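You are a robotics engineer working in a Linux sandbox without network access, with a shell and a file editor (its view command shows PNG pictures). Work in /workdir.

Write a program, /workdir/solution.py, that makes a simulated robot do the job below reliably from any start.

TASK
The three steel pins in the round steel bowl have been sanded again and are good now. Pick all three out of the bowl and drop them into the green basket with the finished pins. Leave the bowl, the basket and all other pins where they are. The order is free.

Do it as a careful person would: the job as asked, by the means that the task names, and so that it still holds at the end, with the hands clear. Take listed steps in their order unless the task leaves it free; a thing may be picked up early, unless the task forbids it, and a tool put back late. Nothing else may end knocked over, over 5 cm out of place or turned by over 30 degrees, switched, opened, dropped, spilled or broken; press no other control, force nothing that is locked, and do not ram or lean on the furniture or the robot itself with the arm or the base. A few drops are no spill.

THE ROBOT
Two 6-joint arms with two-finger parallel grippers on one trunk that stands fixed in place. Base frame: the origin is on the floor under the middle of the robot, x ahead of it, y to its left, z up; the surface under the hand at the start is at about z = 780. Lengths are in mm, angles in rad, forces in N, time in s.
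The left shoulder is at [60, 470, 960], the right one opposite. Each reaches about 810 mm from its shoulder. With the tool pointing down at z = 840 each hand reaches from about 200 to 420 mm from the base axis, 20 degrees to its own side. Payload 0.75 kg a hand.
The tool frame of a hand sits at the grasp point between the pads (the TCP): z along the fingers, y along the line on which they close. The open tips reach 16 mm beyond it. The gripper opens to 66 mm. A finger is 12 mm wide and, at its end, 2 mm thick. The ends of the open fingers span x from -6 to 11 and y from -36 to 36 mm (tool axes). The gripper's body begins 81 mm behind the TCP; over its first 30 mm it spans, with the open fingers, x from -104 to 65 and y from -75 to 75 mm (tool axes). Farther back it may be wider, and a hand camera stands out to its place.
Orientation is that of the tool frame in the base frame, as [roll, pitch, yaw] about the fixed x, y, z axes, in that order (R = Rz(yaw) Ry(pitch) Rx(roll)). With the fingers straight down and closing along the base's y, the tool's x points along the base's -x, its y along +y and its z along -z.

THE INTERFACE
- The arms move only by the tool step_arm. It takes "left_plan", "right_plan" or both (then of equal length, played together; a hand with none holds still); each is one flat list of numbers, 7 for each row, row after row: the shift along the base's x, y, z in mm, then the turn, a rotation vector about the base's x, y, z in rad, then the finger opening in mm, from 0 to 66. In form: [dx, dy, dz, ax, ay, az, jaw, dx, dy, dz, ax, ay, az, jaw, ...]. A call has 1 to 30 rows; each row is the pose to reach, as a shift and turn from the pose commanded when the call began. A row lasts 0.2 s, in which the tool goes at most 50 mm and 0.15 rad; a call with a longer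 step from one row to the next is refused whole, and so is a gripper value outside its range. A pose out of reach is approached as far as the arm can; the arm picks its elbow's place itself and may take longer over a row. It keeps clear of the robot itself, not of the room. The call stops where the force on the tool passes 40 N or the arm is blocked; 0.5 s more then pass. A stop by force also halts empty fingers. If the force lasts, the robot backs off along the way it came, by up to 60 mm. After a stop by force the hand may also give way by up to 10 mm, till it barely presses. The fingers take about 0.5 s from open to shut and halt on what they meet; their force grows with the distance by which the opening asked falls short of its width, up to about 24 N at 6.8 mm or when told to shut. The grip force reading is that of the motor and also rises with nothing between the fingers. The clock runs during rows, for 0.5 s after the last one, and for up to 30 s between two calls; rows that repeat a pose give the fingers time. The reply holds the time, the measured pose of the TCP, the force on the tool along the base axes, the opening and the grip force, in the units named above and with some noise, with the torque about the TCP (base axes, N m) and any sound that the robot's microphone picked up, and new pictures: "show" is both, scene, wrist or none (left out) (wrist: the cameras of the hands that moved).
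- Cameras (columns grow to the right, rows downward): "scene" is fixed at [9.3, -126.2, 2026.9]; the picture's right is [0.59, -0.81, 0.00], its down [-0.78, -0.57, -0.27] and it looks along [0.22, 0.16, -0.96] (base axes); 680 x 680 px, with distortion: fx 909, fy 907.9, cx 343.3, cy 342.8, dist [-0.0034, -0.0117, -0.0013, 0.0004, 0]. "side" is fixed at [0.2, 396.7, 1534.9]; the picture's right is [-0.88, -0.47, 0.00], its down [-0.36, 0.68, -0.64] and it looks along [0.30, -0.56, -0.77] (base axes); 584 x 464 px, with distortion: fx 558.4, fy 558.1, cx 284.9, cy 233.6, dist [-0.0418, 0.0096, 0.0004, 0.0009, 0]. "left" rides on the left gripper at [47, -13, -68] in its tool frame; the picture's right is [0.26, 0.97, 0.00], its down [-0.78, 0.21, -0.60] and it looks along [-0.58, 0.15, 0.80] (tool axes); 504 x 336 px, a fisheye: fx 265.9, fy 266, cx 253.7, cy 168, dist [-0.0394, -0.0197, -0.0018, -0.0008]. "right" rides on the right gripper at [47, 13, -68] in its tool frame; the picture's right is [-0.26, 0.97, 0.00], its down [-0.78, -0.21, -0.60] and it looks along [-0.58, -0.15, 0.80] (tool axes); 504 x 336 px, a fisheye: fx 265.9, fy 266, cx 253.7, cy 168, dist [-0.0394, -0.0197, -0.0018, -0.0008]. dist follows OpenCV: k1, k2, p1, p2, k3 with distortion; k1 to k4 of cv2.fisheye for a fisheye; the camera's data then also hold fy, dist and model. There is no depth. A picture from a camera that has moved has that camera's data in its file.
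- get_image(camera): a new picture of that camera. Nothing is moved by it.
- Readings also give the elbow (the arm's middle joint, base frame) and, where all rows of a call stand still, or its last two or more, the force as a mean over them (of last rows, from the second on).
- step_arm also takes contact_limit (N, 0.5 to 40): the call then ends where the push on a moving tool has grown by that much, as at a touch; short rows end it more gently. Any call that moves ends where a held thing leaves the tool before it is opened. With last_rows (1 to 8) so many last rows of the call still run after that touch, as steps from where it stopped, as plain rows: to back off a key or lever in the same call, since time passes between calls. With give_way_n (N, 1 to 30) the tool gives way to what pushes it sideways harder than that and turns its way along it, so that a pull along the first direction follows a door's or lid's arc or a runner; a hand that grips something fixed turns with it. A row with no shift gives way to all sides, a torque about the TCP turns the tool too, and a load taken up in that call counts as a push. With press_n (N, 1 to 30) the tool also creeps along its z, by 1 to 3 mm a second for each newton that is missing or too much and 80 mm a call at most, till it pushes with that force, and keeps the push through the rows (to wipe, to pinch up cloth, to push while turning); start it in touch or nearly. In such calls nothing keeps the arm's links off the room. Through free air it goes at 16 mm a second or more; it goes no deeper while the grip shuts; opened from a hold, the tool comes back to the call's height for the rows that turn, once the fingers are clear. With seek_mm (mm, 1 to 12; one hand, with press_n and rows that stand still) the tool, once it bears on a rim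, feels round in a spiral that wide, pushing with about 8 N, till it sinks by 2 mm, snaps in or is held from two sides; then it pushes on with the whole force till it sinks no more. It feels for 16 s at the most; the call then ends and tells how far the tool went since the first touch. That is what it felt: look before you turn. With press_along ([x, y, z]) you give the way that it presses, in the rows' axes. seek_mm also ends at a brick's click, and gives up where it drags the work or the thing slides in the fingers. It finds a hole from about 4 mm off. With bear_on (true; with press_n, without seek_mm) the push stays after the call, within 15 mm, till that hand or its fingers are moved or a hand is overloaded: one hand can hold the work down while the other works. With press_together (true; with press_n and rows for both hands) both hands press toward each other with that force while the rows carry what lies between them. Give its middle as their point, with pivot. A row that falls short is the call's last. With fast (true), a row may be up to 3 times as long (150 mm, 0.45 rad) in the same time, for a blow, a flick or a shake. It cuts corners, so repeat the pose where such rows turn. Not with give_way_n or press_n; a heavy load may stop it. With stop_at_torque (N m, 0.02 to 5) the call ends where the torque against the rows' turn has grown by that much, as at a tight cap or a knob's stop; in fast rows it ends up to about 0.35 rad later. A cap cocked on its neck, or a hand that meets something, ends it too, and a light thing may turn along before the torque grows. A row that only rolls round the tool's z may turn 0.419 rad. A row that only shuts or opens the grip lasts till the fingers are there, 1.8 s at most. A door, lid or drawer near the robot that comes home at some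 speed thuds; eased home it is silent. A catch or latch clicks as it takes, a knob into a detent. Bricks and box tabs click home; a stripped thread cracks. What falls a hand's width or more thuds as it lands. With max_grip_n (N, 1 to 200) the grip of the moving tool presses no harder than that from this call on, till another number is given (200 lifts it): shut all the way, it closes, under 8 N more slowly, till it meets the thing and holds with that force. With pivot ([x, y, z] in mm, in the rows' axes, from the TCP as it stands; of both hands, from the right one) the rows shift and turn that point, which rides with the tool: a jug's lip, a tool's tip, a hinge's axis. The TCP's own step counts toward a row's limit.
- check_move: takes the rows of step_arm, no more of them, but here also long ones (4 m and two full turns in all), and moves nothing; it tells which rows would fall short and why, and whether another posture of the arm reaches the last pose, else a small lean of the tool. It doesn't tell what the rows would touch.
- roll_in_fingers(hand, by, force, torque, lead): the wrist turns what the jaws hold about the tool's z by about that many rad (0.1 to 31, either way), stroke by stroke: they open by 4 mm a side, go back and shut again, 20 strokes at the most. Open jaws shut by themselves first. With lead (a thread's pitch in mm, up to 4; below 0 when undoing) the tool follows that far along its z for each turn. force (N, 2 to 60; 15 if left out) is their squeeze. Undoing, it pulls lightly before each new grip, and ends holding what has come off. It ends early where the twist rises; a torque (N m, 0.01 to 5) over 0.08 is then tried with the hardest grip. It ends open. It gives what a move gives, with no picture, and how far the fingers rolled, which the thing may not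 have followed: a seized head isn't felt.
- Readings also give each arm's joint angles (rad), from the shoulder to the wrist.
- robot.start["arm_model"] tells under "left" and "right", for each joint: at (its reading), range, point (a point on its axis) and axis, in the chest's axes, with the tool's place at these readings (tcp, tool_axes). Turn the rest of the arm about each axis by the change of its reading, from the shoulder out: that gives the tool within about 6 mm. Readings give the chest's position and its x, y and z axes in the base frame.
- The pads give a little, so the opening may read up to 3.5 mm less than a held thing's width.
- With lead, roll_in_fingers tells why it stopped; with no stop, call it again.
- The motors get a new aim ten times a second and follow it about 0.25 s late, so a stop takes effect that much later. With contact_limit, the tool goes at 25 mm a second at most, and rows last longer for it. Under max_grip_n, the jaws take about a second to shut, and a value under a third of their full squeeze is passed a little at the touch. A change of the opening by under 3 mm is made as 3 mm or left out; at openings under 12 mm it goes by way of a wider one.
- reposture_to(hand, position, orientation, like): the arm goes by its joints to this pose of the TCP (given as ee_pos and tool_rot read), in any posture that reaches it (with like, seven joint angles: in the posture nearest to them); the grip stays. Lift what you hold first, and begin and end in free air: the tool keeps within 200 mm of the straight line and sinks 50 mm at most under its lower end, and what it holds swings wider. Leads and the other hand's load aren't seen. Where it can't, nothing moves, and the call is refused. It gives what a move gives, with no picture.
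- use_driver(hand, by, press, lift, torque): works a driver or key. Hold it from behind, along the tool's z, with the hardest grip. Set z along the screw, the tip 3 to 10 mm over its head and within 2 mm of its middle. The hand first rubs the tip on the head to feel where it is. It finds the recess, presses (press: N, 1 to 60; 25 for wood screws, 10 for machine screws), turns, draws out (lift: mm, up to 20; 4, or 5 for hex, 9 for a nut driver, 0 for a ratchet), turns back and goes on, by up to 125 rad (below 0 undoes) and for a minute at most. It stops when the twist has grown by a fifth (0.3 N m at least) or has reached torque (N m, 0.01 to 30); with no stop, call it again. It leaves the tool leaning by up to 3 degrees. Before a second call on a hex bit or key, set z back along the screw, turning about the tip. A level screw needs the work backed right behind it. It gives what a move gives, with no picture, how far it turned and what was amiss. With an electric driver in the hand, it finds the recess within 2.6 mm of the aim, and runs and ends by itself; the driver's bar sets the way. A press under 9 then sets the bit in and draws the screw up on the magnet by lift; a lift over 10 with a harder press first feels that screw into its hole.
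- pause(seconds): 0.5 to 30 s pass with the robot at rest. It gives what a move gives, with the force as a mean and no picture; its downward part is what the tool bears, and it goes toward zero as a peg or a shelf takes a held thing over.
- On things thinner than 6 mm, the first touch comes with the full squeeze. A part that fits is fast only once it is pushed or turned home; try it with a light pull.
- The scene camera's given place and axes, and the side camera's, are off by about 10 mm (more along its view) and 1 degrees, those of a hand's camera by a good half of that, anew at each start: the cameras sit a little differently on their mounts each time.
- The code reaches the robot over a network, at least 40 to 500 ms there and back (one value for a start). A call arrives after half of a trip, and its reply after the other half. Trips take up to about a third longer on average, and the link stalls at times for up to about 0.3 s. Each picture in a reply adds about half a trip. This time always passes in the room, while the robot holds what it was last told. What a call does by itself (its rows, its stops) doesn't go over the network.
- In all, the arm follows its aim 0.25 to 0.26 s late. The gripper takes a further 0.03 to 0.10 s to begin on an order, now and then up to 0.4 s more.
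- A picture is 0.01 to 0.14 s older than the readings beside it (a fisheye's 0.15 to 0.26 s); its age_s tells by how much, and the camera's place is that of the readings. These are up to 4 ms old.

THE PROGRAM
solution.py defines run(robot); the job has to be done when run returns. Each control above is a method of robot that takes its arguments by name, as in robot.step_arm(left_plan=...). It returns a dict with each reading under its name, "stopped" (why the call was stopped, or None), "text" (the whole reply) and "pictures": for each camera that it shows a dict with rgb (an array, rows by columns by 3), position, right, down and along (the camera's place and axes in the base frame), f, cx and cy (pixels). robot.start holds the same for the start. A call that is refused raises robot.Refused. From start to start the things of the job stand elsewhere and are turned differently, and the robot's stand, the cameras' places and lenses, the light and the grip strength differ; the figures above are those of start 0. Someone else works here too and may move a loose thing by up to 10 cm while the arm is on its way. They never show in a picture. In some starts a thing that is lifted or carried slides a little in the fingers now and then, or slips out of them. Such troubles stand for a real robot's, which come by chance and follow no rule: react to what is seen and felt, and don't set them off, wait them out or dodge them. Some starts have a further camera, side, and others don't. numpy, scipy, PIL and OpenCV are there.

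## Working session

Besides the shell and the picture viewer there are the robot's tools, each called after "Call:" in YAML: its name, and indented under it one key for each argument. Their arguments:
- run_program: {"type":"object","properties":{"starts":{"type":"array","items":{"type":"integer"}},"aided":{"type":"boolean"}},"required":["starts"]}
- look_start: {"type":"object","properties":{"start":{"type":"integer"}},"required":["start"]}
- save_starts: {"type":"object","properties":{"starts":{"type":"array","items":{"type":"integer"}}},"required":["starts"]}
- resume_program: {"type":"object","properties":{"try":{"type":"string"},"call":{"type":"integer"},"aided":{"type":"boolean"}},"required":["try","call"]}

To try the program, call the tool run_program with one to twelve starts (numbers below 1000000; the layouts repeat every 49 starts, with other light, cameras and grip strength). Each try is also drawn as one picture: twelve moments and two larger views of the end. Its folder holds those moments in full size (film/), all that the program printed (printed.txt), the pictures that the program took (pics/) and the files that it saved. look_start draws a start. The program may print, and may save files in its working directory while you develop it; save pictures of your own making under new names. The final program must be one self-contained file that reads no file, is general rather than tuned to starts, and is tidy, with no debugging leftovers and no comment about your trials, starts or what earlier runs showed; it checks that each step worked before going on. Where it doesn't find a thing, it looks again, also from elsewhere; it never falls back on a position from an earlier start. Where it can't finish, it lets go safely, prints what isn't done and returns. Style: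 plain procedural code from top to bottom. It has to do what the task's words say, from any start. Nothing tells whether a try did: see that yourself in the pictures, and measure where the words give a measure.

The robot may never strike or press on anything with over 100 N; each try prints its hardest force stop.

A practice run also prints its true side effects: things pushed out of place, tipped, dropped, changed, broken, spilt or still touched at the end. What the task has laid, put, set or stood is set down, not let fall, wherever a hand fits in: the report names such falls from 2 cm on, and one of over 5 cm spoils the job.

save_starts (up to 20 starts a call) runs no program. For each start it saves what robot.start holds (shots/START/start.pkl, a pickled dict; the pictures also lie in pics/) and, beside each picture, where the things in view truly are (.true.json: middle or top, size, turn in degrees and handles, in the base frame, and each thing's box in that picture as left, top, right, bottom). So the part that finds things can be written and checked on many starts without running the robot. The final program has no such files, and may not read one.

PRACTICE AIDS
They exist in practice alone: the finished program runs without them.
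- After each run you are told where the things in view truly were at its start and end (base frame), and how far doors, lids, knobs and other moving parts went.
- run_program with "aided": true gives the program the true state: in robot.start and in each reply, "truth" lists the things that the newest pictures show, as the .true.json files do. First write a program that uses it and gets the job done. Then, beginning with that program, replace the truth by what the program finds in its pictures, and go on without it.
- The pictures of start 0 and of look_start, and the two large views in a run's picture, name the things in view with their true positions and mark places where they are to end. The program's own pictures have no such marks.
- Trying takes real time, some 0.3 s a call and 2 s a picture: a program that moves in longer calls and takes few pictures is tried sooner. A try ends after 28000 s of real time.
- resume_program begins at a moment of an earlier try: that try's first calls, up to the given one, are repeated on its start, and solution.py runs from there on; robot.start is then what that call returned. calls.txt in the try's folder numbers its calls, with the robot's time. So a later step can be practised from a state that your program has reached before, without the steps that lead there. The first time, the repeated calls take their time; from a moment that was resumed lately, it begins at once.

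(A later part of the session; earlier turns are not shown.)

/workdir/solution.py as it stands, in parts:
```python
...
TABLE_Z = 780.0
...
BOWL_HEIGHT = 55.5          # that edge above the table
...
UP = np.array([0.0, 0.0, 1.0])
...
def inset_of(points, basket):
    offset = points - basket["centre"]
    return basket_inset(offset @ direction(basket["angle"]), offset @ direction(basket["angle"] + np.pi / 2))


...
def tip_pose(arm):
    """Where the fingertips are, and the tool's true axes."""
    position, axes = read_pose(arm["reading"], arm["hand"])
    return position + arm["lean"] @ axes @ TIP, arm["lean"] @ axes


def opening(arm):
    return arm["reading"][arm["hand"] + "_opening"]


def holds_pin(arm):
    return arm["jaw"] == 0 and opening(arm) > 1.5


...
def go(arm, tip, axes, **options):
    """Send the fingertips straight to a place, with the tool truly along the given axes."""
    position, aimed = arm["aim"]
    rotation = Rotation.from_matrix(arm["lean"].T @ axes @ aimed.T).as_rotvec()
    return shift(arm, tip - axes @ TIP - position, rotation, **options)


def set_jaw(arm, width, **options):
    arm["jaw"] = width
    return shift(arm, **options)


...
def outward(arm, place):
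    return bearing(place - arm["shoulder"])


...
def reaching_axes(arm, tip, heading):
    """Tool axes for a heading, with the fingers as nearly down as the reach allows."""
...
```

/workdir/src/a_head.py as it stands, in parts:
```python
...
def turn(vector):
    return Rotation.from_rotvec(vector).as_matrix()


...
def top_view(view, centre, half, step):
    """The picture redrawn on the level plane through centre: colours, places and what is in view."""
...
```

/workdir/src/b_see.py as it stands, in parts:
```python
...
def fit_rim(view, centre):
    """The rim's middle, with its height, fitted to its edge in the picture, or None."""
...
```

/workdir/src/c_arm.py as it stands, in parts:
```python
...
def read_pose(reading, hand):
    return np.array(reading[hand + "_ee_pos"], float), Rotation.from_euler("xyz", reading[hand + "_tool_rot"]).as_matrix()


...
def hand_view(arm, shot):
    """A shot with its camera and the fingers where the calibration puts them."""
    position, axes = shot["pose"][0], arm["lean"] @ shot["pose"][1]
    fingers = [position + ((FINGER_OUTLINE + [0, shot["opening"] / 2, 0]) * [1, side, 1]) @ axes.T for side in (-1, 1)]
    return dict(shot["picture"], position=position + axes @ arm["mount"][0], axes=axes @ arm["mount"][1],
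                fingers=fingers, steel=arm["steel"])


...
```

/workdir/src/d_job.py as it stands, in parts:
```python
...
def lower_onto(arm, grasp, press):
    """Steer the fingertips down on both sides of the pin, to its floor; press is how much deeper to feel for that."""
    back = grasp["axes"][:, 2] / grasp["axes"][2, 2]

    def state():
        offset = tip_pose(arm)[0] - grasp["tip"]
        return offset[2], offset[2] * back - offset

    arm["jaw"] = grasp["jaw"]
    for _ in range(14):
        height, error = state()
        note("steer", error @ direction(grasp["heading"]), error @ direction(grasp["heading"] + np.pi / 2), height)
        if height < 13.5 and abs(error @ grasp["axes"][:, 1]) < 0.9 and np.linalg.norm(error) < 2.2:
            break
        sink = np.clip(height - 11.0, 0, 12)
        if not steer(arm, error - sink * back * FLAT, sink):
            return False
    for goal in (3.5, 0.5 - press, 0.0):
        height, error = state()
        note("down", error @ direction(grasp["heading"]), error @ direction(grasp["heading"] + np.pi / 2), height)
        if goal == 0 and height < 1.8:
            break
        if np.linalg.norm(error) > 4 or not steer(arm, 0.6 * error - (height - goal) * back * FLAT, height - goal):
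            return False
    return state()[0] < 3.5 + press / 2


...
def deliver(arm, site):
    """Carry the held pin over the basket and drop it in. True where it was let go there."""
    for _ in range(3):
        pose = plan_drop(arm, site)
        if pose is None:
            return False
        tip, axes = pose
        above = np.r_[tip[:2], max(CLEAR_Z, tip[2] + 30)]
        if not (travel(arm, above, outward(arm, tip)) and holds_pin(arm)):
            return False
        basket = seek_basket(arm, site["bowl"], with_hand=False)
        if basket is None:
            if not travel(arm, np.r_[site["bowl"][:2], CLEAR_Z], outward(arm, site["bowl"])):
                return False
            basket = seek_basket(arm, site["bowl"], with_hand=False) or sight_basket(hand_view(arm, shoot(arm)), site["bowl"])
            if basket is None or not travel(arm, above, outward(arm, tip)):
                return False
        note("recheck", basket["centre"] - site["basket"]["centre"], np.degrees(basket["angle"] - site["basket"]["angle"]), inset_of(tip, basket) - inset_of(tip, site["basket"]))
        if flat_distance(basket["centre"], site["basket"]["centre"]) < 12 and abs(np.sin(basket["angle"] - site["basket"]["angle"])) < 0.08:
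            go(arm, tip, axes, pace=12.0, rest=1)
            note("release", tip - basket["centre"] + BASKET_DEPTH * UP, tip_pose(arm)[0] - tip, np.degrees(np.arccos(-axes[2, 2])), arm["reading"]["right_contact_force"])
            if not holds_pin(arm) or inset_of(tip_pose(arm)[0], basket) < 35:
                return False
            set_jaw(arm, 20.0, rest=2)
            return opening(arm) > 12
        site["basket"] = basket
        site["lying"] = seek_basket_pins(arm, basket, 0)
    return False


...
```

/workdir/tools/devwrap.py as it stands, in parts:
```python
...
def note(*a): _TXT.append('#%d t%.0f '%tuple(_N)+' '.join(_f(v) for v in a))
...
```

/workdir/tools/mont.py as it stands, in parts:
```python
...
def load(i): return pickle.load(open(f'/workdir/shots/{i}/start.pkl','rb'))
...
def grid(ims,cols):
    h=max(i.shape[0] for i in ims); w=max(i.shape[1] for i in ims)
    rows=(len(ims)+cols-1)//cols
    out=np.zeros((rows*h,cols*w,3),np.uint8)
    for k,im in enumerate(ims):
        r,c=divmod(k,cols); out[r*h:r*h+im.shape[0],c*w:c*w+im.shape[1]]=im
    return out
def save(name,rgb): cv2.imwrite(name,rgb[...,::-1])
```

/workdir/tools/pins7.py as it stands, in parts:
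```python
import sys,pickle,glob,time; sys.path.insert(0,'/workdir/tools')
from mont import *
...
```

```bash
cd /workdir && ls runs/009_start50 runs/009_start50/film; grep -v "steer\|down " runs/009_start50/notes.txt | cut -c1-330
```

```text
runs/009_start50:
calls.txt
film
film.png
log.pkl
notes.txt
pics
printed.txt
solution.py

runs/009_start50/film:
00_0s.png
01_11s.png
02_29s.png
03_40s.png
04_53s.png
05_68s.png
06_80s.png
07_98s.png
08_112s.png
09_132s.png
10_157s.png
11_161s.png
#3 t5   . find_bowl [350.0 -58.0 835.5]
#4 t5   . find_bowl [358.0 -70.0 835.5]
#12 t20   . fit_mount [40.2 15.8 -66.3]
#14 t24   . find_bowl [354.0 -34.0 835.5]
#14 t24   . fit_rim [350.9 -36.3 839.6]
#16 t27   . find_bowl [350.9 -36.3 839.6]
#16 t27   . fit_rim [349.9 -37.2 837.3]
#18 t30   . find_bowl [353.9 -37.2 837.3]
#18 t30   . fit_rim [351.9 -39.8 840.3]
#20 t33   . find_bowl [351.9 -41.8 840.3]
#20 t33   . fit_rim [352.6 -40.3 838.4]
#20 t33 lean [-4.9 -2.6 -0.8] [357.2 -49.7 839.0] [4.3 12.1] 212
#22 t37   . find_bowl [350.0 -58.0 835.5]
#23 t37   . find_bowl [358.0 -70.0 835.5]
#26 t37   . find_basket {centre:[472.5 245.1 855.5] angle:1.66 match:0.74}
#27 t37   . pins_in_basket ({centre:[434.5 260.1 790.5] angle:0.15 match:0.80}, {centre:[491.5 254.1 790.5] angle:2.30 match:0.76}, {centre:[447.6 233.1 790.5] angle:1.49 match:0.76}, {centre:[518.6 235.2 790.5] angle:1.89 match:0.71})
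#27 t37 count 4 0 0 0 [0.0 0.0 0.0]
#29 t48   . find_bowl [357.2 -49.7 839.0]
#29 t48   . fit_rim [359.5 -49.6 840.1]
#29 t48   . find_pins ({centre:[345.5 -47.1 792.1] angle:1.69 match:0.89}, {centre:[360.0 -52.1 792.1] angle:1.68 match:0.84}, {centre:[373.0 -51.1 792.1] angle:1.44 match:0.80})
#32 t54   . find_pins ({centre:[344.0 -47.1 792.1] angle:1.69 match:0.81}, {centre:[358.5 -52.1 792.1] angle:1.62 match:0.80}, {centre:[371.5 -52.9 792.1] angle:1.49 match:0.64})
#32 t54 refind [-1.5 -0.1 0.0] 0.04 0.81 32.00
#38 t62 shut 5.20 0.20 14.50 9.73 0.00
#41 t68   . find_basket {centre:[472.7 244.9 856.6] angle:1.66 match:0.66}
#41 t68 recheck [0.2 -0.1 1.2] 0.01 -0.17
#42 t71 release [-44.4 -119.4 70.8] [-3.1 -5.0 -2.2] 32.00 (-14.60, -21.40, 1.50)
#46 t78   . find_basket {centre:[469.1 240.4 856.6] angle:1.66 match:0.74}
#47 t78   . pins_in_basket ({centre:[415.1 120.3 791.6] angle:0.99 match:0.82}, {centre:[489.1 250.4 791.6] angle:2.30 match:0.79}, {centre:[446.1 229.4 791.6] angle:1.49 match:0.77}, {centre:[516.1 231.5 791.6] angle:1.90 match:0.74}, {centre:[432.1 255.3 791.6] angle:0.16 match:0.71})
#47 t78 count 4 1 1 0 [2.3 0.1 0.0]
#49 t87   . find_bowl [357.5 -49.6 840.1]
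#49 t87   . fit_rim [356.8 -50.2 840.0]
#49 t87   . find_pins ({centre:[360.3 -52.7 792.0] angle:1.67 match:0.75}, {centre:[371.8 -52.0 792.0] angle:1.44 match:0.79})
#52 t93   . find_pins ({centre:[359.2 -52.0 792.0] angle:1.66 match:0.95}, {centre:[370.7 -50.5 792.0] angle:1.44 match:0.88})
#52 t93 refind [-1.0 1.6 0.0] -0.01 0.88 32.00
#57 t101 shut 5.20 0.55 14.50 8.31 0.00
#60 t106   . find_basket {centre:[469.0 240.2 856.5] angle:1.66 match:0.67}
#60 t106 recheck [-0.2 -0.2 -0.2] -0.06 0.14
#61 t109 release [-29.7 -117.8 69.2] [-2.4 -5.6 -3.0] 33.00 (-19.10, -27.50, -0.30)
#65 t117   . find_basket {centre:[470.1 237.3 856.5] angle:1.64 match:0.74}
#66 t117   . pins_in_basket ({centre:[426.1 113.3 791.5] angle:0.96 match:0.86}, {centre:[432.3 253.3 791.5] angle:0.14 match:0.82}, {centre:[414.1 117.3 791.5] angle:0.98 match:0.81}, {centre:[491.1 247.2 791.5] angle:2.26 match:0.78}, {centre:[446.1 226.3 791.5] angle:1.47 match:0.74}, {centre:[517.1 228.3 791.5] angle:1.89 ma
#66 t117 count 4 2 2 0 [-0.5 -0.5 0.0]
#68 t126   . find_bowl [356.8 -50.2 840.0]
#68 t126   . fit_rim [353.7 -50.3 839.8]
#68 t126   . find_pins ({centre:[357.2 -53.3 791.8] angle:1.67 match:0.84})
#71 t132   . find_pins ({centre:[355.7 -52.3 791.8] angle:1.63 match:0.93})
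#71 t132 refind [-1.5 1.0 0.0] -2.36 0.93 32.00
#77 t140 shut 5.20 0.43 18.00 19.56 0.00
#80 t146   . find_basket {centre:[470.2 237.0 856.3] angle:1.64 match:0.67}
#80 t146 recheck [0.1 -0.3 -0.2] 0.12 0.40
#81 t149 release [-16.8 -116.2 69.2] [-1.6 -4.8 -1.3] 35.00 (-9.30, -13.50, 3.80)
#85 t156   . find_basket {centre:[472.3 233.7 856.3] angle:1.62 match:0.74}
#86 t156   . pins_in_basket ({centre:[445.3 118.7 791.3] angle:0.94 match:0.88}, {centre:[413.3 114.7 791.3] angle:0.93 match:0.83}, {centre:[425.3 110.7 791.3] angle:0.90 match:0.82}, {centre:[494.3 241.7 791.3] angle:2.24 match:0.78}, {centre:[435.3 250.7 791.3] angle:0.10 match:0.76}, {centre:[519.3 222.3 791.3] angle:1.86 ma
#86 t156 count 4 3 3 0 [-3.5 -0.6 0.0]
```

```bash
cd /workdir && for s in 15 18 52; do echo == $s; grep  "lean\|refind\|shut\|recheck\|release\|count\|!!" runs/009_start$s/notes.txt | cut -c1-200; done
```

```text
== 15
#20 t29 lean [0.2 1.5 -0.1] [309.8 -104.9 834.3] [2.4 4.7] 241
#27 t32 count 4 0 0 0 [0.0 0.0 0.0]
#32 t46 refind [0.5 -0.1 0.0] -1.85 0.86 32.00
#37 t53 shut 5.20 1.01 14.50 9.13 0.00
#40 t58 recheck [-0.2 -0.2 -0.0] -0.18 0.54
#41 t61 release [-47.8 -117.9 63.0] [-1.2 -3.8 -1.3] 15.00 (-9.20, -16.70, 1.70)
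#46 t68 count 4 1 1 0 [-0.1 0.2 0.0]
#51 t81 refind [1.0 0.5 0.0] 1.44 0.94 32.00
#57 t89 shut 5.20 1.01 14.50 21.50 0.00
#60 t94 recheck [-0.1 -0.2 -0.0] -0.06 0.12
#61 t97 release [-23.0 -116.4 60.0] [-1.2 -3.7 -1.9] 18.00 (-9.80, -17.50, 1.90)
#66 t104 count 4 2 2 0 [-0.3 0.2 0.0]
#71 t117 refind [1.0 3.5 0.0] -0.50 0.89 32.00
#76 t123 shut 5.20 1.58 18.00 9.76 0.00
#79 t129 recheck [-0.1 0.0 -0.2] -0.17 -0.06
#80 t131 release [-7.9 -115.7 60.2] [-0.5 -3.1 0.5] 21.00 (-1.40, -3.10, 4.80)
#85 t139 count 4 3 3 0 [-0.0 0.4 0.0]
== 18
#20 t27 lean [-1.4 -1.1 -1.1] [310.0 -105.9 835.2] [3.3 6.9] 266
#27 t30 count 4 0 0 0 [0.0 0.0 0.0]
#32 t44 refind [-0.0 0.5 0.0] 0.58 0.86 32.00
#38 t51 shut 5.00 0.71 14.50 10.25 0.00
#41 t56 recheck [-0.1 0.2 0.4] 0.07 -0.13
#42 t58 release [-23.3 -125.5 59.6] [-1.6 -2.8 -0.4] 7.00 (-9.00, -17.00, 1.00)
#47 t65 count 4 1 1 0 [0.3 0.4 0.0]
#52 t78 refind [-0.5 0.1 0.0] -3.22 0.90 32.00
#58 t85 shut 5.00 1.30 16.50 20.47 0.00
#61 t90 recheck [-0.0 0.7 -0.7] 0.11 -0.64
#62 t92 release [0.7 -119.6 57.7] [-1.5 -4.2 -1.4] 11.00 (-12.10, -23.20, 0.10)
#67 t99 count 4 2 2 0 [-3.0 1.3 0.0]
#72 t112 refind [-0.5 -1.0 0.0] 1.28 0.88 32.00
#78 t119 shut 5.00 0.96 18.00 13.29 0.00
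#81 t123 recheck [-0.1 -0.1 0.3] 0.01 0.11
#82 t126 release [-31.1 -96.2 62.7] [-1.1 -4.0 -2.4] 13.00 (-14.90, -30.30, -1.20)
#87 t133 count 4 3 3 0 [-7.6 0.4 0.0]
== 52
#20 t32 lean [1.1 -1.0 1.6] [311.8 -58.8 835.9] [4.4 8.1] 256
#27 t35 count 4 0 0 0 [0.0 0.0 0.0]
#32 t51 refind [0.5 -1.0 0.0] -1.52 0.86 32.00
#38 t60 shut 5.20 0.31 14.50 9.13 0.00
#41 t65 recheck [-0.4 -0.2 0.2] -0.04 0.03
#42 t67 release [-108.5 -66.2 74.8] [-1.5 -5.0 -1.9] 36.00 (-8.20, -17.70, 2.50)
#47 t75 count 4 1 1 0 [0.4 0.1 0.0]
#52 t89 refind [0.5 -0.0 0.0] 1.33 0.93 32.00
#57 t96 shut 5.20 0.22 14.50 21.50 0.00
#60 t102 recheck [-0.3 -0.3 -0.1] 0.08 0.35
#61 t104 release [-88.4 -64.3 75.1] [-1.1 -3.0 -0.1] 39.00 (-4.20, -8.80, 3.40)
#66 t113 count 4 2 2 0 [0.4 0.1 0.0]
#71 t126 refind [-0.5 -1.4 0.0] 1.88 0.87 32.00
#77 t134 shut 5.20 0.11 18.00 7.13 0.00
#80 t140 recheck [-0.5 -0.4 0.2] 0.15 0.50
#81 t142 release [-68.3 -62.2 77.8] [-3.0 -3.4 -3.9] 43.00 (-17.70, -29.00, -0.60)
#86 t150 count 4 3 3 0 [-3.5 -0.5 0.0]
```

```bash
cd /workdir && sed -n 38,48p runs/009_start50/calls.txt | cut -c1-260; python3 - <<'E'
import pickle,numpy as np
L=pickle.load(open('runs/009_start50/log.pkl','rb'))
calls=[l for l in L if l[0]=='call']
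for i in range(38,46):
    _,n,k,o=calls[i]
    if n=='step_arm':
        p=np.array(k['right_plan']).reshape(-1,7)
        print(i+1,n,len(p),np.round(p[-1],2),o['right_ee_pos'],o['right_tool_rot'],o['right_contact_force'],o['right_torque'],o['right_elbow'],o['right_opening'])
E
cat runs/009_start50/printed.txt
```

```text
38 62.5 s step_arm
39 65.0 s step_arm
40 67.9 s step_arm
41 68.3 s get_image
42 70.8 s step_arm
43 72.5 s step_arm
44 74.2 s step_arm
45 78.5 s step_arm
46 78.9 s get_image
47 79.8 s get_image
48 86.0 s step_arm
39 step_arm 8 [ 1.1500e+00 -3.5900e+00  1.1159e+02  0.0000e+00  2.0000e-02 -0.0000e+00
  0.0000e+00] [340.2, -51.4, 890.6] [3.04, 0.079, -1.443] [-1.2, -2.0, -8.4] [0.3, -0.25, -0.04] [191.0, -294.9, 1174.1] 5.2
40 step_arm 10 [ 8.0260e+01  1.6604e+02 -8.4000e-01  5.4000e-01 -8.0000e-02 -6.9000e-01
  0.0000e+00] [421.9, 115.1, 904.5] [3.021, 0.625, -2.171] [-16.0, -25.7, -1.3] [-0.3, 0.21, 0.07] [211.1, -242.0, 1096.9] 5.2
42 step_arm 4 [ 2.800e-01  4.500e-01 -3.534e+01 -3.000e-02  2.000e-02  0.000e+00
  0.000e+00] [422.7, 115.9, 871.8] [3.023, 0.592, -2.171] [-14.6, -21.4, 1.5] [-0.04, 0.08, 0.0] [214.9, -236.0, 1080.1] 5.2
43 step_arm 3 [ 0.  0.  0.  0.  0.  0. 20.] [422.9, 116.1, 871.8] [3.025, 0.591, -2.169] [-12.0, -19.4, 1.5] [-0.19, 0.19, 0.05] [214.9, -236.0, 1080.1] 19.9
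44 step_arm 4 [-1.399e+01 -2.448e+01  3.562e+01 -1.000e-02  2.000e-02  1.000e-02
  2.000e+01] [407.5, 92.5, 881.6] [3.011, 0.545, -2.168] [17.1, 27.0, -1.9] [-0.4, 0.19, 0.02] [207.9, -250.9, 1112.9] 19.9
45 step_arm 17 [-1.3794e+02 -5.3637e+02  1.5650e+02 -3.4000e-01  5.7000e-01 -9.3000e-01
  2.0000e+01] [272.4, -439.9, 1066.1] [3.032, -0.064, -3.124] [2.1, 1.9, -8.1] [0.15, -0.35, -0.08] [-13.9, -472.9, 1256.9] 19.9
Done: all three pins are in the basket.
```

View /workdir/runs/009_start50/film.png

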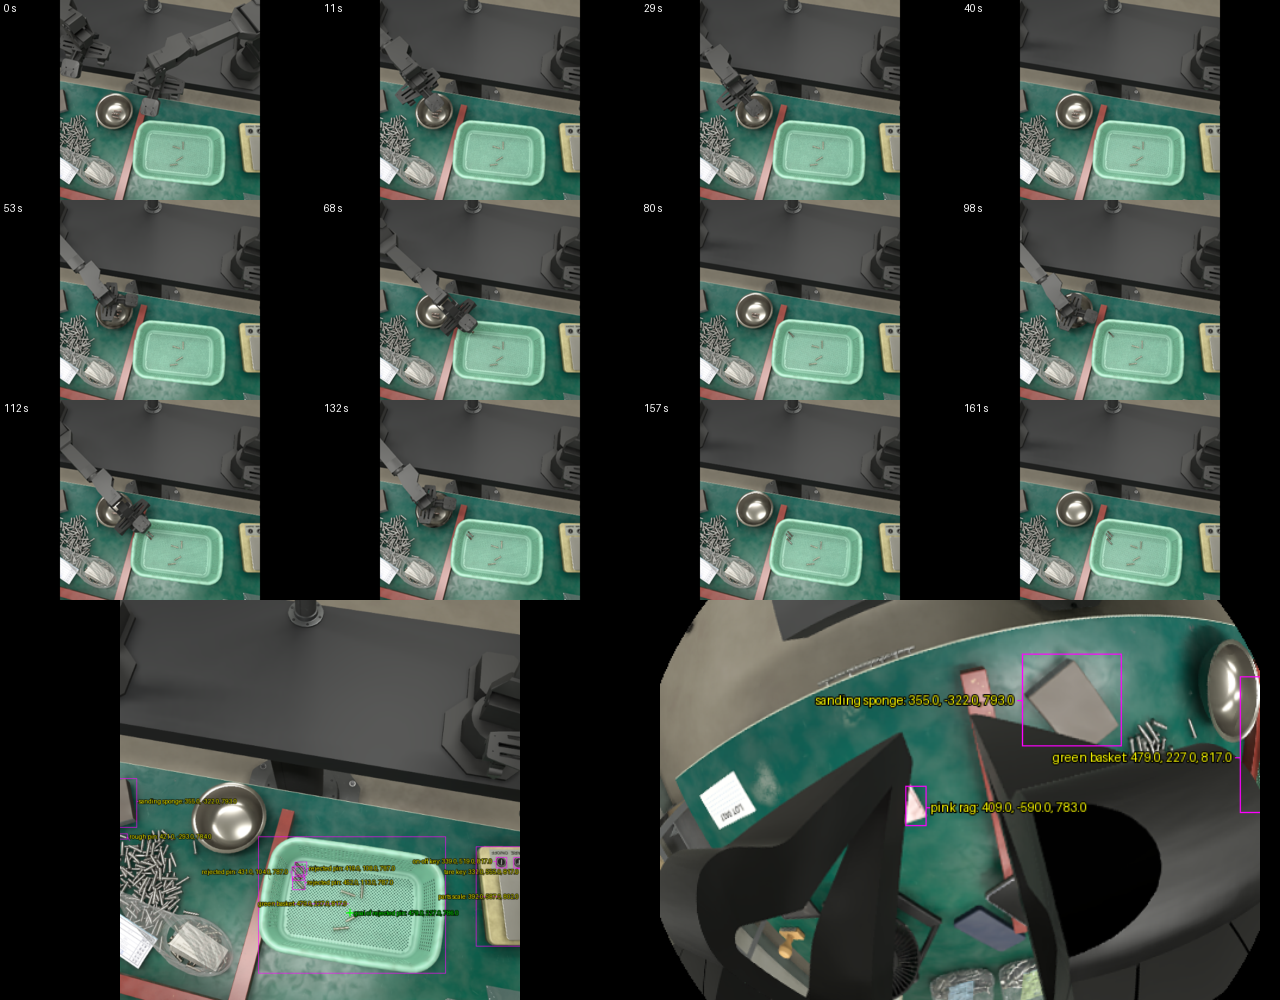

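```bash
cd /workdir && python3 - <<'E'
import re
p='src/d_job.py'; s=open(p).read()
old=s[s.index("            if not holds_pin(arm) or inset_of(tip_pose(arm)[0], basket) < 35:"):s.index("        site[\"basket\"] = basket\n        site[\"lying\"]")]
new='''            if holds_pin(arm) and inset_of(tip_pose(arm)[0], basket) > 35:
                set_jaw(arm, 20.0, rest=2)
            go(arm, above + 20 * UP, reaching_axes(arm, above + 20 * UP, outward(arm, tip)), pace=14.0)
            note("risen", tip_pose(arm)[0] - above)
            return opening(arm) > 12
'''
s=s.replace(old,new); open(p,'w').write(s)
E
cat > tools/hook_watch.py <<'E'

# dev hook: a scene + side picture after every low move
_shift=shift
def shift(arm,*a,**k):
    out=_shift(arm,*a,**k)
    if arm["hand"]=="right" and (tip_pose(arm)[0][2]<TABLE_Z+BOWL_HEIGHT-25 or arm.get("_low")):
        arm["_low"]=tip_pose(arm)[0][2]<TABLE_Z+BOWL_HEIGHT-25
        arm["robot"].get_image(camera="right")
    return out
E
cat src/[a-d]_*.py tools/hook_watch.py tools/devwrap.py > solution.py; python3 -c "import solution"
```

```text
(no output)
```

Call:
run_program:
  starts: [50,52,18]

```text
start 50: the program ran to its end; ended at 171 s after 106 calls; force stops 0; side effects: none; picture: runs/010_start50/film.png
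truly, at the start (base frame, mm): rejected pin middle [346.0, -52.0, 788.0], turned -82.0 degrees; green basket middle [479.0, 239.0, 817.0], turned 5.0 degrees; rejected pin middle [360.0, -57.0, 788.0], turned 95.0 degrees; rejected pin middle [374.0, -55.0, 788.0], turned -96.0 degrees; steel bowl middle [360.0, -55.0, 809.0], turned -90.0 degrees; finished pin middle [456.0, 228.0, 787.0], turned 85.0 degrees; finished pin middle [444.0, 254.0, 787.0], turned 8.0 degrees; finished pin middle [501.0, 247.0, 787.0], turned -49.0 degrees; rough pin middle [416.0, -125.0, 784.0], turned -156.0 degrees; rough pin middle [402.0, -191.0, 784.0], turned 62.0 degrees; finished pin middle [527.0, 229.0, 787.0], turned 108.0 degrees; rough pin middle [407.0, -207.0, 788.0], turned -153.0 degrees; rough pin middle [410.0, -219.0, 784.0], turned -146.0 degrees; rough pin middle [439.0, -209.0, 795.0], turned -165.0 degrees; rough pin middle [426.0, -204.0, 784.0], turned -32.0 degrees; rough pin middle [453.0, -184.0, 793.0], turned 30.0 degrees
truly, at the end (base frame, mm): rejected pin middle [426.0, 118.0, 787.0], turned -124.0 degrees; green basket middle [479.0, 239.0, 817.0], turned 4.0 degrees; rejected pin middle [473.0, 113.0, 787.0], turned 79.0 degrees; rejected pin middle [437.0, 119.0, 787.0], turned -123.0 degrees; on-off key middle [339.0, 519.0, 817.0], slid to -0.0 (shut 0.0, open 2.0); tare key middle [332.0, 555.0, 817.0], slid to -0.0 (shut 0.0, open 2.0); sanding sponge middle [355.0, -322.0, 793.0]; parts scale middle [392.0, 587.0, 802.0], turned -80.0 degrees; pink rag middle [409.0, -590.0, 783.0], its own corners [[355.0, -546.0, 781.0], [353.0, -551.0, 783.0], [354.0, -553.0, 784.0], [357.0, -548.0, 787.0]], 27% lying open; rough pin middle [440.0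, -331.0, 784.0], turned 125.0 degrees; rough pin middle [438.0, -315.0, 784.0], turned -47.0 degrees; rough pin middle [421.0, -293.0, 784.0], turned 83.0 degrees; rough pin middle [479.0, -385.0, 784.0], turned 35.0 degrees; rough pin middle [443.0, -303.0, 784.0], turned 128.0 degrees; rough pin middle [468.0, -329.0, 784.0], turned 59.0 degrees; rough pin middle [465.0, -318.0, 784.0], turned 47.0 degrees
truly, parts that move: on-off key slides from 0 (shut) to 2 (open) mm: -0 at the start, -0 to -0 on the way, -0 at the end; tare key slides from 0 (shut) to 2 (open) mm: -0 at the start, -0 to -0 on the way, -0 at the end
Done: all three pins are in the basket.

start 52: the program ran to its end; ended at 166 s after 109 calls; force stops 0; side effects: none; picture: runs/010_start52/film.png
truly, at the start (base frame, mm): rejected pin middle [296.0, -52.0, 788.0], turned -82.0 degrees; green basket middle [508.0, 218.0, 817.0], turned -85.0 degrees; rejected pin middle [310.0, -57.0, 788.0], turned 95.0 degrees; rejected pin middle [324.0, -55.0, 788.0], turned -96.0 degrees; steel bowl middle [310.0, -55.0, 809.0], turned -90.0 degrees; rough pin middle [366.0, -125.0, 784.0], turned -156.0 degrees; rough pin middle [352.0, -191.0, 784.0], turned 62.0 degrees; rough pin middle [357.0, -207.0, 788.0], turned -153.0 degrees; rough pin middle [389.0, -209.0, 795.0], turned -165.0 degrees; rough pin middle [403.0, -184.0, 793.0], turned 30.0 degrees; rough pin middle [415.0, -195.0, 800.0], turned -138.0 degrees; rough pin middle [393.0, -218.0, 796.0], turned -170.0 degrees; rough pin middle [388.0, -186.0, 784.0], turned -9.0 degrees; rough pin middle [376.0, -204.0, 784.0], turned -32.0 degrees; rough pin middle [412.0, -191.0, 792.0], turned 56.0 degrees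; rough pin middle [360.0, -219.0, 784.0], turned -146.0 degrees
truly, at the end (base frame, mm): rejected pin middle [391.0, 146.0, 787.0], turned -118.0 degrees; green basket middle [508.0, 218.0, 817.0], turned -85.0 degrees; rejected pin middle [433.0, 155.0, 787.0], turned 59.0 degrees; rejected pin middle [410.0, 151.0, 787.0], turned -120.0 degrees; on-off key middle [289.0, 519.0, 817.0], slid to -0.0 (shut 0.0, open 2.0); tare key middle [282.0, 555.0, 817.0], slid to -0.0 (shut 0.0, open 2.0); sanding sponge middle [305.0, -322.0, 793.0]; parts scale middle [342.0, 587.0, 802.0], turned -80.0 degrees; rough pin middle [390.0, -331.0, 784.0], turned 125.0 degrees; rough pin middle [429.0, -385.0, 784.0], turned 35.0 degrees; rough pin middle [388.0, -315.0, 784.0], turned -47.0 degrees; pink rag middle [359.0, -590.0, 783.0], its own corners [[305.0, -546.0, 781.0], [303.0, -551.0, 783.0], [304.0, -553.0, 784.0], [307.0, -548.0, 787.0]], 27% lying open; rough pin middle [371.0, -293.0, 784.0], turned 83.0 degrees; rough pin middle [418.0, -329.0, 784.0], turned 59.0 degrees; rough pin middle [393.0, -303.0, 784.0], turned 128.0 degrees; rough pin middle [415.0, -318.0, 784.0], turned 47.0 degrees
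truly, parts that move: on-off key slides from 0 (shut) to 2 (open) mm: -0 at the start, -0 to -0 on the way, -0 at the end; tare key slides from 0 (shut) to 2 (open) mm: -0 at the start, -0 to -0 on the way, -0 at the end
Done: all three pins are in the basket.

start 18: the program ran to its end; ended at 147 s after 115 calls; force stops 0; side effects: none; picture: runs/010_start18/film.png
truly, at the start (base frame, mm): rejected pin middle [296.0, -102.0, 788.0], turned -82.0 degrees; green basket middle [358.0, 193.0, 817.0], turned 15.0 degrees; rejected pin middle [310.0, -107.0, 788.0], turned 95.0 degrees; rejected pin middle [324.0, -105.0, 788.0], turned -96.0 degrees; rough pin middle [415.0, -245.0, 800.0], turned -138.0 degrees; rough pin middle [403.0, -234.0, 793.0], turned 30.0 degrees; rough pin middle [389.0, -259.0, 795.0], turned -165.0 degrees; rough pin middle [393.0, -268.0, 796.0], turned -170.0 degrees; rough pin middle [428.0, -249.0, 798.0], turned 120.0 degrees; rough pin middle [422.0, -258.0, 797.0], turned -93.0 degrees; rough pin middle [443.0, -202.0, 797.0], turned 99.0 degrees; rough pin middle [412.0, -241.0, 792.0], turned 56.0 degrees; rough pin middle [409.0, -258.0, 793.0], turned -72.0 degrees; rough pin middle [450.0, -233.0, 799.0], turned -2.0 degrees; rough pin middle [439.0, -227.0, 796.0], turned 30.0 degrees; rough pin middle [357.0, -257.0, 788.0], turned -153.0 degrees
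truly, at the end (base frame, mm): rejected pin middle [332.0, 66.0, 787.0], turned -118.0 degrees; green basket middle [358.0, 193.0, 817.0], turned 15.0 degrees; rejected pin middle [324.0, 92.0, 787.0], turned 64.0 degrees; rejected pin middle [356.0, 69.0, 787.0], turned -120.0 degrees; on-off key middle [289.0, 469.0, 817.0], slid to -0.0 (shut 0.0, open 2.0); tare key middle [282.0, 505.0, 817.0], slid to -0.0 (shut 0.0, open 2.0); sanding sponge middle [305.0, -372.0, 793.0]; parts scale middle [342.0, 537.0, 802.0], turned -80.0 degrees; rough pin middle [390.0, -381.0, 784.0], turned 125.0 degrees; rough pin middle [371.0, -343.0, 784.0], turned 83.0 degrees; rough pin middle [388.0, -365.0, 784.0], turned -47.0 degrees; rough pin middle [393.0, -353.0, 784.0], turned 128.0 degrees; rough pin middle [429.0, -435.0, 784.0], turned 35.0 degrees; rough pin middle [418.0, -379.0, 784.0], turned 59.0 degrees; rough pin middle [415.0, -368.0, 784.0], turned 47.0 degrees; rough pin middle [412.0, -344.0, 784.0], turned 80.0 degrees
truly, parts that move: on-off key slides from 0 (shut) to 2 (open) mm: -0 at the start, -0 to -0 on the way, -0 at the end; tare key slides from 0 (shut) to 2 (open) mm: -0 at the start, -0 to -0 on the way, -0 at the end
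Done: all three pins are in the basket.
```

```bash
cd /workdir && for s in 18 50; do grep "steer\|down \|shut\|count\|risen\|release" runs/010_start$s/notes.txt | cut -c1-120; done; cat tools/mont.py; ls runs/010_start18/pics | head -80
```

```text
#27 t31 count 4 0 0 0 [0.0 0.0 0.0]
#32 t44 steer 2.79 -0.37 38.50
#34 t46 steer -0.20 -0.24 26.66
#36 t47 steer 0.71 -1.06 13.86
#38 t48 steer 0.46 -0.27 11.16
#38 t48 down 0.46 -0.27 11.16
#40 t50 down 0.55 -0.09 3.47
#42 t51 down 0.14 0.50 0.96
#44 t53 shut 5.00 0.94 16.50 9.14 0.00
#49 t61 release [-23.4 -125.8 60.0] [-0.7 -2.1 2.4] 7.00 (0.20, -0.60, 4.80)
#51 t64 risen [-1.9 -2.8 -5.2]
#54 t68 count 4 1 1 0 [0.4 0.4 0.0]
#59 t80 steer 4.14 -0.53 37.69
#61 t82 steer 0.10 0.13 26.03
#63 t83 steer -0.21 0.18 14.63
#65 t84 steer -0.54 0.34 10.83
#65 t84 down -0.54 0.34 10.83
#67 t85 down 0.18 0.24 3.83
#69 t86 down 0.31 0.06 1.33
#71 t88 shut 5.00 1.12 16.50 6.04 0.00
#76 t96 release [0.9 -119.3 57.0] [0.2 -1.6 3.0] 12.00 (4.20, 6.40, 6.20)
#78 t100 risen [-1.6 -5.1 -8.1]
#81 t104 count 4 2 2 0 [-3.9 0.2 0.0]
#86 t116 steer 7.10 -0.43 39.08
#88 t118 steer 3.05 -1.90 24.57
#90 t119 steer -3.57 2.35 14.28
#92 t120 steer -2.43 1.92 12.20
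#94 t121 steer 0.84 -0.95 10.05
#96 t123 steer 1.54 -1.65 8.36
#98 t124 steer 0.24 -0.39 8.14
#98 t124 down 0.24 -0.39 8.14
#100 t125 down -0.65 0.24 5.23
#102 t126 down -0.32 0.54 1.13
#104 t128 shut 5.00 0.82 18.00 20.24 0.00
#109 t136 release [-31.2 -96.4 63.1] [-0.6 -3.9 -0.5] 13.00 (-10.00, -20.50, -0.20)
#111 t139 risen [-2.3 -4.6 -8.6]
#114 t143 count 4 3 3 0 [-9.0 0.5 0.0]
#27 t37 count 4 0 0 0 [0.0 0.0 0.0]
#32 t54 steer 6.80 0.67 38.14
#33 t56 steer 0.96 -1.18 26.39
#35 t58 steer -0.85 0.24 14.75
#37 t59 steer 0.47 -1.24 9.67
#39 t61 steer 0.32 0.07 8.27
#39 t61 down 0.32 0.07 8.27
#41 t62 down 0.00 0.77 5.57
#43 t64 down -0.67 1.28 1.26
#45 t66 shut 5.20 0.65 14.50 9.84 0.00
#50 t76 release [-44.2 -119.6 70.8] [-1.9 -3.9 -1.0] 31.00 (-6.80, -11.70, 3.80)
#52 t79 risen [-3.7 -3.8 -9.7]
#55 t84 count 4 1 1 0 [2.3 0.2 0.0]
#60 t98 steer 7.71 -1.38 38.15
#62 t100 steer 5.28 0.08 21.94
#64 t101 steer -0.75 -0.49 11.88
#64 t101 down -0.75 -0.49 11.88
#66 t103 down -3.52 1.08 6.05
#68 t105 down -3.25 0.50 1.36
#70 t107 shut 5.20 0.56 16.50 9.29 0.00
#75 t117 release [-29.0 -118.2 69.2] [-2.9 -4.3 -3.0] 34.00 (-3.00, -4.60, 4.20)
#77 t120 risen [-3.3 -4.6 -12.3]
#80 t125 count 4 2 2 0 [-1.2 -0.5 0.0]
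#85 t139 steer 7.40 0.07 37.20
#87 t141 steer 3.16 -0.82 22.68
#89 t143 steer -1.72 0.09 12.21
#89 t143 down -1.72 0.09 12.21
#91 t145 down -3.04 1.22 5.80
#93 t146 down -2.23 0.07 1.71
#95 t149 shut 5.20 1.22 18.00 19.72 0.00
#100 t158 release [-19.1 -117.0 72.3] [-0.9 -3.8 -0.1] 36.00 (-9.70, -14.00, 1.90)
#102 t162 risen [-1.6 -6.1 -14.0]
#105 t166 count 4 3 3 0 [-6.8 0.1 0.0]
import pickle, numpy as np, cv2, json, sys
def load(i): return pickle.load(open(f'/workdir/shots/{i}/start.pkl','rb'))
def truth(i,cam='scene'): return json.load(open(f'/workdir/shots/{i}/pics/000_{cam}.true.json'))['things']
def grid(ims,cols):
    h=max(i.shape[0] for i in ims); w=max(i.shape[1] for i in ims)
    rows=(len(ims)+cols-1)//cols
    out=np.zeros((rows*h,cols*w,3),np.uint8)
    for k,im in enumerate(ims):
        r,c=divmod(k,cols); out[r*h:r*h+im.shape[0],c*w:c*w+im.shape[1]]=im
    return out
def save(name,rgb): cv2.imwrite(name,rgb[...,::-1])
000_left.json
000_left.png
000_right.json
000_right.png
000_scene.json
000_scene.png
000_side.json
000_side.png
004_scene.json
004_scene.png
005_side.json
005_side.png
007_right.json
007_right.png
010_right.json
010_right.png
012_right.json
012_right.png
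015_right.json
015_right.png
017_right.json
017_right.png
020_right.json
020_right.png
022_right.json
022_right.png
025_right.json
025_right.png
027_scene.json
027_scene.png
028_side.json
028_side.png
029_scene.json
029_scene.png
030_side.json
030_side.png
031_scene.json
031_scene.png
032_scene.json
032_scene.png
035_right.json
035_right.png
039_right.json
039_right.png
041_right.json
041_right.png
043_right.json
043_right.png
046_right.json
046_right.png
048_right.json
048_right.png
050_right.json
050_right.png
052_right.json
052_right.png
055_right.json
055_right.png
057_scene.json
057_scene.png
063_scene.json
063_scene.png
064_scene.json
064_scene.png
067_right.json
067_right.png
070_right.json
070_right.png
073_right.json
073_right.png
075_right.json
075_right.png
077_right.json
077_right.png
080_right.json
080_right.png
082_right.json
082_right.png
084_right.json
084_right.png
```

```bash
cd /workdir && cat > tools/drag.py <<'E'
import pickle,sys,re,numpy as np
sys.path.insert(0,'/workdir')
exec(''.join(open(f'/workdir/src/{n}').read() for n in ('a_head.py','b_see.py','c_arm.py')))
run=sys.argv[1]
L=pickle.load(open(f'/workdir/runs/{run}/log.pkl','rb'))
mount=[l[3] for l in L if l[1]=='fit_mount'][-1]
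m=re.search(r'lean \[(.*?)\] \[(.*?)\]',open(f'/workdir/runs/{run}/notes.txt').read())
arm={'mount':mount,'lean':turn(np.radians([float(v) for v in m.group(1).split()])),'steel':np.ones(3),'hand':'right'}
bowl=np.array([float(v) for v in m.group(2).split()])
calls=[l for l in L if l[0]=='call']
last=None
for i,(_,n,k,o) in enumerate(calls):
    if n=='step_arm' and 'right_plan' in k: last=o; plan=np.array(k['right_plan']).reshape(-1,7)[-1]
    if i>25 and 'right' in o.get('pictures',{}):
        arm['reading']=last
        shot={'picture':o['pictures']['right'],'opening':last['right_opening'],'pose':read_pose(last,'right')}
        v=hand_view(arm,shot); b=fit_rim(v,bowl)
        tip=tip_pose(arm)[0]
        print(i+1,n[:4],'cmd',np.round(plan[:3],1),'tip',np.round(tip-bowl+[0,0,52],1),'jaw',last['right_opening'],'F',last['right_contact_force'],'bowl',None if b is None else np.round(b-bowl,1))
E
python3 tools/drag.py 010_start18
```

```text
29 step cmd [0. 0. 0.] tip [-14.8 -22.5 101.5] jaw 66.0 F [-8.5, -13.0, -0.9] bowl [0.4 0.3 0. ]
32 step cmd [0. 0. 0.] tip [-14.4  -1.   38.6] jaw 36.0 F [3.1, 2.0, 5.4] bowl [ 1.7  0.3 -0.1]
34 get_ cmd [  0.    2.6 -12. ] tip [-14.6   2.   26.7] jaw 17.1 F [2.6, 4.9, 6.1] bowl None
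36 get_ cmd [  0.2  -0.2 -12. ] tip [-15.3   1.   13.9] jaw 17.1 F [1.9, 4.7, 6.1] bowl None
38 get_ cmd [ 0.9  0.8 -2.9] tip [-14.6   1.4  11.2] jaw 17.1 F [2.5, 2.4, 4.6] bowl None
40 get_ cmd [ 0.1  0.3 -7.6] tip [-14.4   1.3   3.5] jaw 17.1 F [0.4, 0.3, 5.7] bowl None
42 get_ cmd [ 0.   0.3 -3. ] tip [-13.8   1.8   1. ] jaw 16.7 F [1.3, 2.5, 11.4] bowl None
44 get_ cmd [0. 0. 0.] tip [-12.5   2.5   1. ] jaw 5.0 F [0.4, -1.6, 7.3] bowl None
46 get_ cmd [  1.6  -4.2 116.4] tip [-16.8  -5.8  96.5] jaw 5.0 F [-1.6, -1.7, -9.8] bowl [-4.1 -0.1  0.3]
56 step cmd [0. 0. 0.] tip [-14.5 -23.4 103.1] jaw 66.0 F [-8.3, -12.0, 0.2] bowl [-3.9  0.1  0. ]
59 step cmd [0. 0. 0.] tip [12.4 -1.5 37.8] jaw 36.0 F [1.2, 3.2, 5.6] bowl None
61 get_ cmd [  1.    3.7 -11.9] tip [13.6  2.4 26.1] jaw 17.1 F [2.4, 3.2, 5.3] bowl None
63 get_ cmd [ -0.1   0.1 -12. ] tip [13.7  2.7 14.7] jaw 17.1 F [2.2, 5.1, 5.4] bowl None
65 get_ cmd [-0.2 -0.2 -3.6] tip [13.9  3.  10.9] jaw 17.1 F [1.8, 3.9, 6.3] bowl None
67 get_ cmd [-0.2 -0.3 -7.3] tip [13.7  2.3  3.9] jaw 17.1 F [2.9, 3.8, 6.2] bowl None
69 get_ cmd [-0.1  0.1 -3.3] tip [13.5  2.2  1.4] jaw 16.7 F [2.7, 3.6, 7.5] bowl None
71 get_ cmd [0. 0. 0.] tip [14.   2.3  1.2] jaw 5.0 F [2.3, 3.1, 8.8] bowl None
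73 get_ cmd [  1.1  -4.6 117.1] tip [ 9.5 -5.7 95.5] jaw 5.0 F [-1.8, -1.1, -10.3] bowl None
83 step cmd [0. 0. 0.] tip [-17.8 -24.1 104.3] jaw 65.4 F [-8.1, -12.1, 0.1] bowl [-9.1  0.4 -0.1]
86 step cmd [0. 0. 0.] tip [-6.2 -8.1 39.1] jaw 36.3 F [1.7, 1.6, 6.3] bowl None
88 get_ cmd [ -0.3   6.8 -11.9] tip [-8.1 -4.2 24.6] jaw 18.3 F [-6.7, -10.1, 2.8] bowl None
90 get_ cmd [  1.4   3.  -11.9] tip [-4.6  2.8 14.3] jaw 18.3 F [0.6, 1.9, 5.5] bowl None
92 get_ cmd [-1.8 -3.5 -3.4] tip [-4.9  1.7 12.2] jaw 18.3 F [2.3, 1.9, 4.2] bowl None
94 get_ cmd [-1.5 -2.4 -1.3] tip [-7.4 -1.9 10. ] jaw 18.3 F [0.2, -1.1, 3.4] bowl None
96 get_ cmd [0.8 0.9 0. ] tip [-8.  -2.7  8.4] jaw 18.3 F [1.5, 1.0, 5.1] bowl None
98 get_ cmd [1.4 1.6 0. ] tip [-6.9 -1.2  8.1] jaw 18.3 F [5.0, 4.7, 4.0] bowl None
100 get_ cmd [ 0.2  0.2 -4.6] tip [-6.4 -0.3  5.2] jaw 18.3 F [1.6, 1.7, 5.9] bowl None
102 get_ cmd [-0.1 -0.4 -4.7] tip [-6.  -0.6  1.1] jaw 18.3 F [3.6, 3.3, 6.0] bowl None
104 get_ cmd [0. 0. 0.] tip [-5.6 -0.5  0.8] jaw 5.0 F [2.9, 2.9, 8.3] bowl None
106 get_ cmd [  2.1  -4.  116.9] tip [-8.  -7.5 96.9] jaw 5.0 F [-2.6, -1.4, -9.8] bowl None
```

```bash
cd /workdir && cat > tools/drag2.py <<'E'
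import pickle,sys,re,numpy as np
sys.path.insert(0,'/workdir/tools'); import mont
exec(''.join(open(f'/workdir/src/{n}').read() for n in ('a_head.py','b_see.py','c_arm.py')))
run=sys.argv[1]; want=[int(v) for v in sys.argv[2:]]
L=pickle.load(open(f'/workdir/runs/{run}/log.pkl','rb'))
mount=[l[3] for l in L if l[1]=='fit_mount'][-1]
m=re.search(r'lean \[(.*?)\] \[(.*?)\]',open(f'/workdir/runs/{run}/notes.txt').read())
arm={'mount':mount,'lean':turn(np.radians([float(v) for v in m.group(1).split()])),'steel':np.ones(3),'hand':'right'}
bowl=np.array([float(v) for v in m.group(2).split()])
calls=[l for l in L if l[0]=='call']
ims=[]
for i,(_,n,k,o) in enumerate(calls):
    if n=='step_arm' and 'right_plan' in k: last=o
    if i+1 in want:
        shot={'picture':o['pictures']['right'],'opening':last['right_opening'],'pose':read_pose(last,'right')}
        v=hand_view(arm,shot)
        c,p,s=top_view(v,bowl-48*UP,50,0.25)
        c=c.astype(np.uint8).copy()
        for g in range(0,401,40): c[g,::4]=(255,255,0); c[::4,g]=(255,255,0)
        cv2.putText(c,str(i+1),(5,20),0,0.7,(255,0,0),2)
        ims.append(c)
mont.save('/workdir/view/drag.png',mont.grid(ims,4))
E
python3 tools/drag2.py 010_start18 40 42 44 46 67 69 71 73
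```

```text
(no output)
```

View /workdir/view/drag.png

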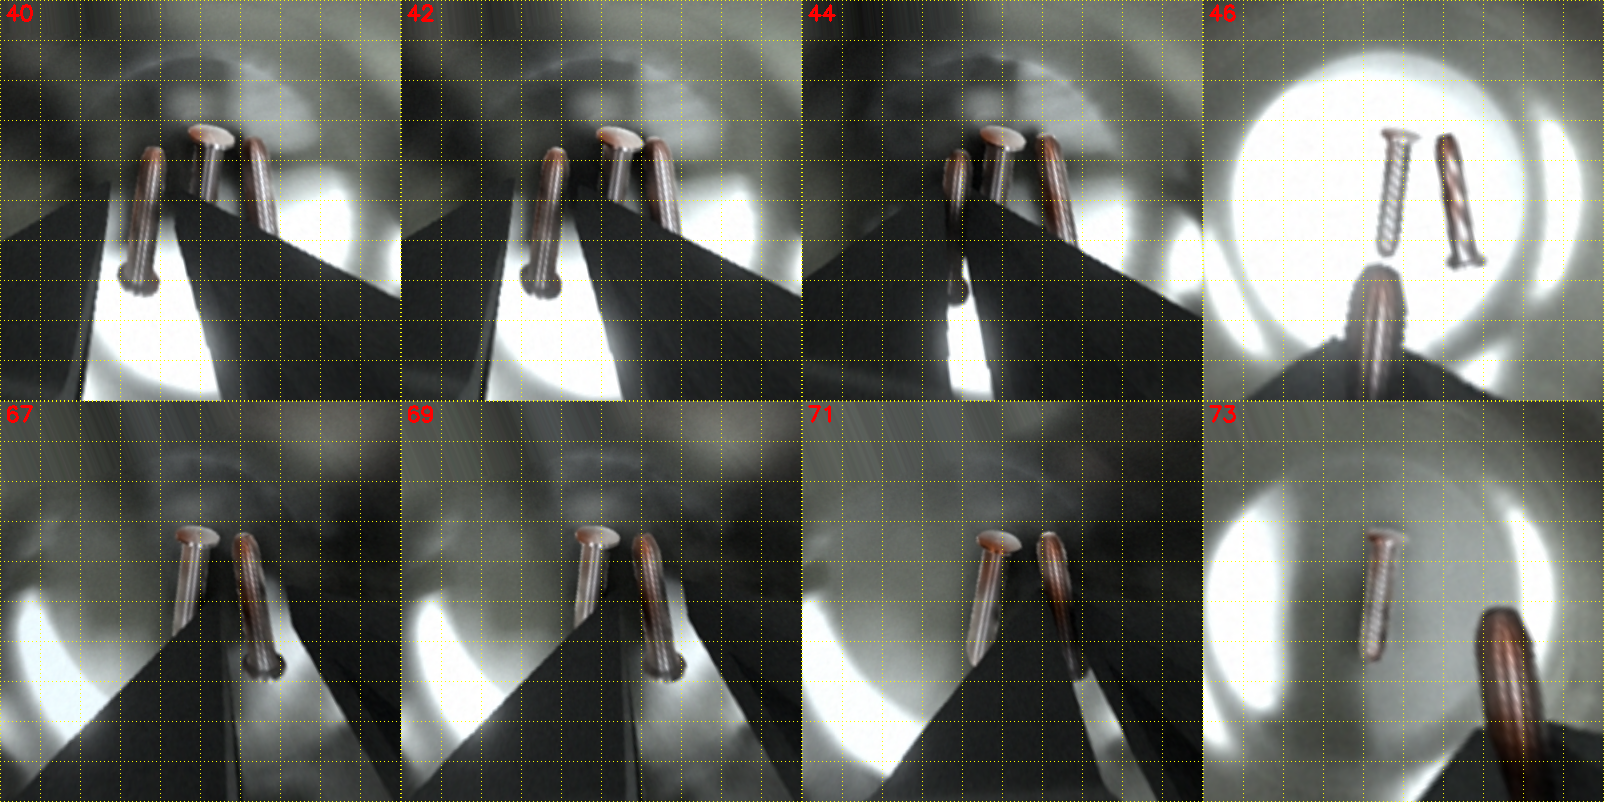

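```bash
cd /workdir && python3 - <<'E'
p='src/d_job.py'; s=open(p).read()
old="    return state()[0] < 3.5 + press / 2\n"
new='''    note("floor", state()[0], arm["reading"]["right_contact_force"])
    shift(arm, 5 * UP, rest=1)      # takes the weight off the floor, so that the fingers don't drag the bowl
    note("eased", state()[0], arm["reading"]["right_contact_force"])
    return state()[0] < 3.5 + press / 2
'''
assert old in s
s=s.replace(old,new); open(p,'w').write(s)
E
cat src/[a-d]_*.py tools/devwrap.py > solution.py; python3 -c "import solution"
```

```text
(no output)
```

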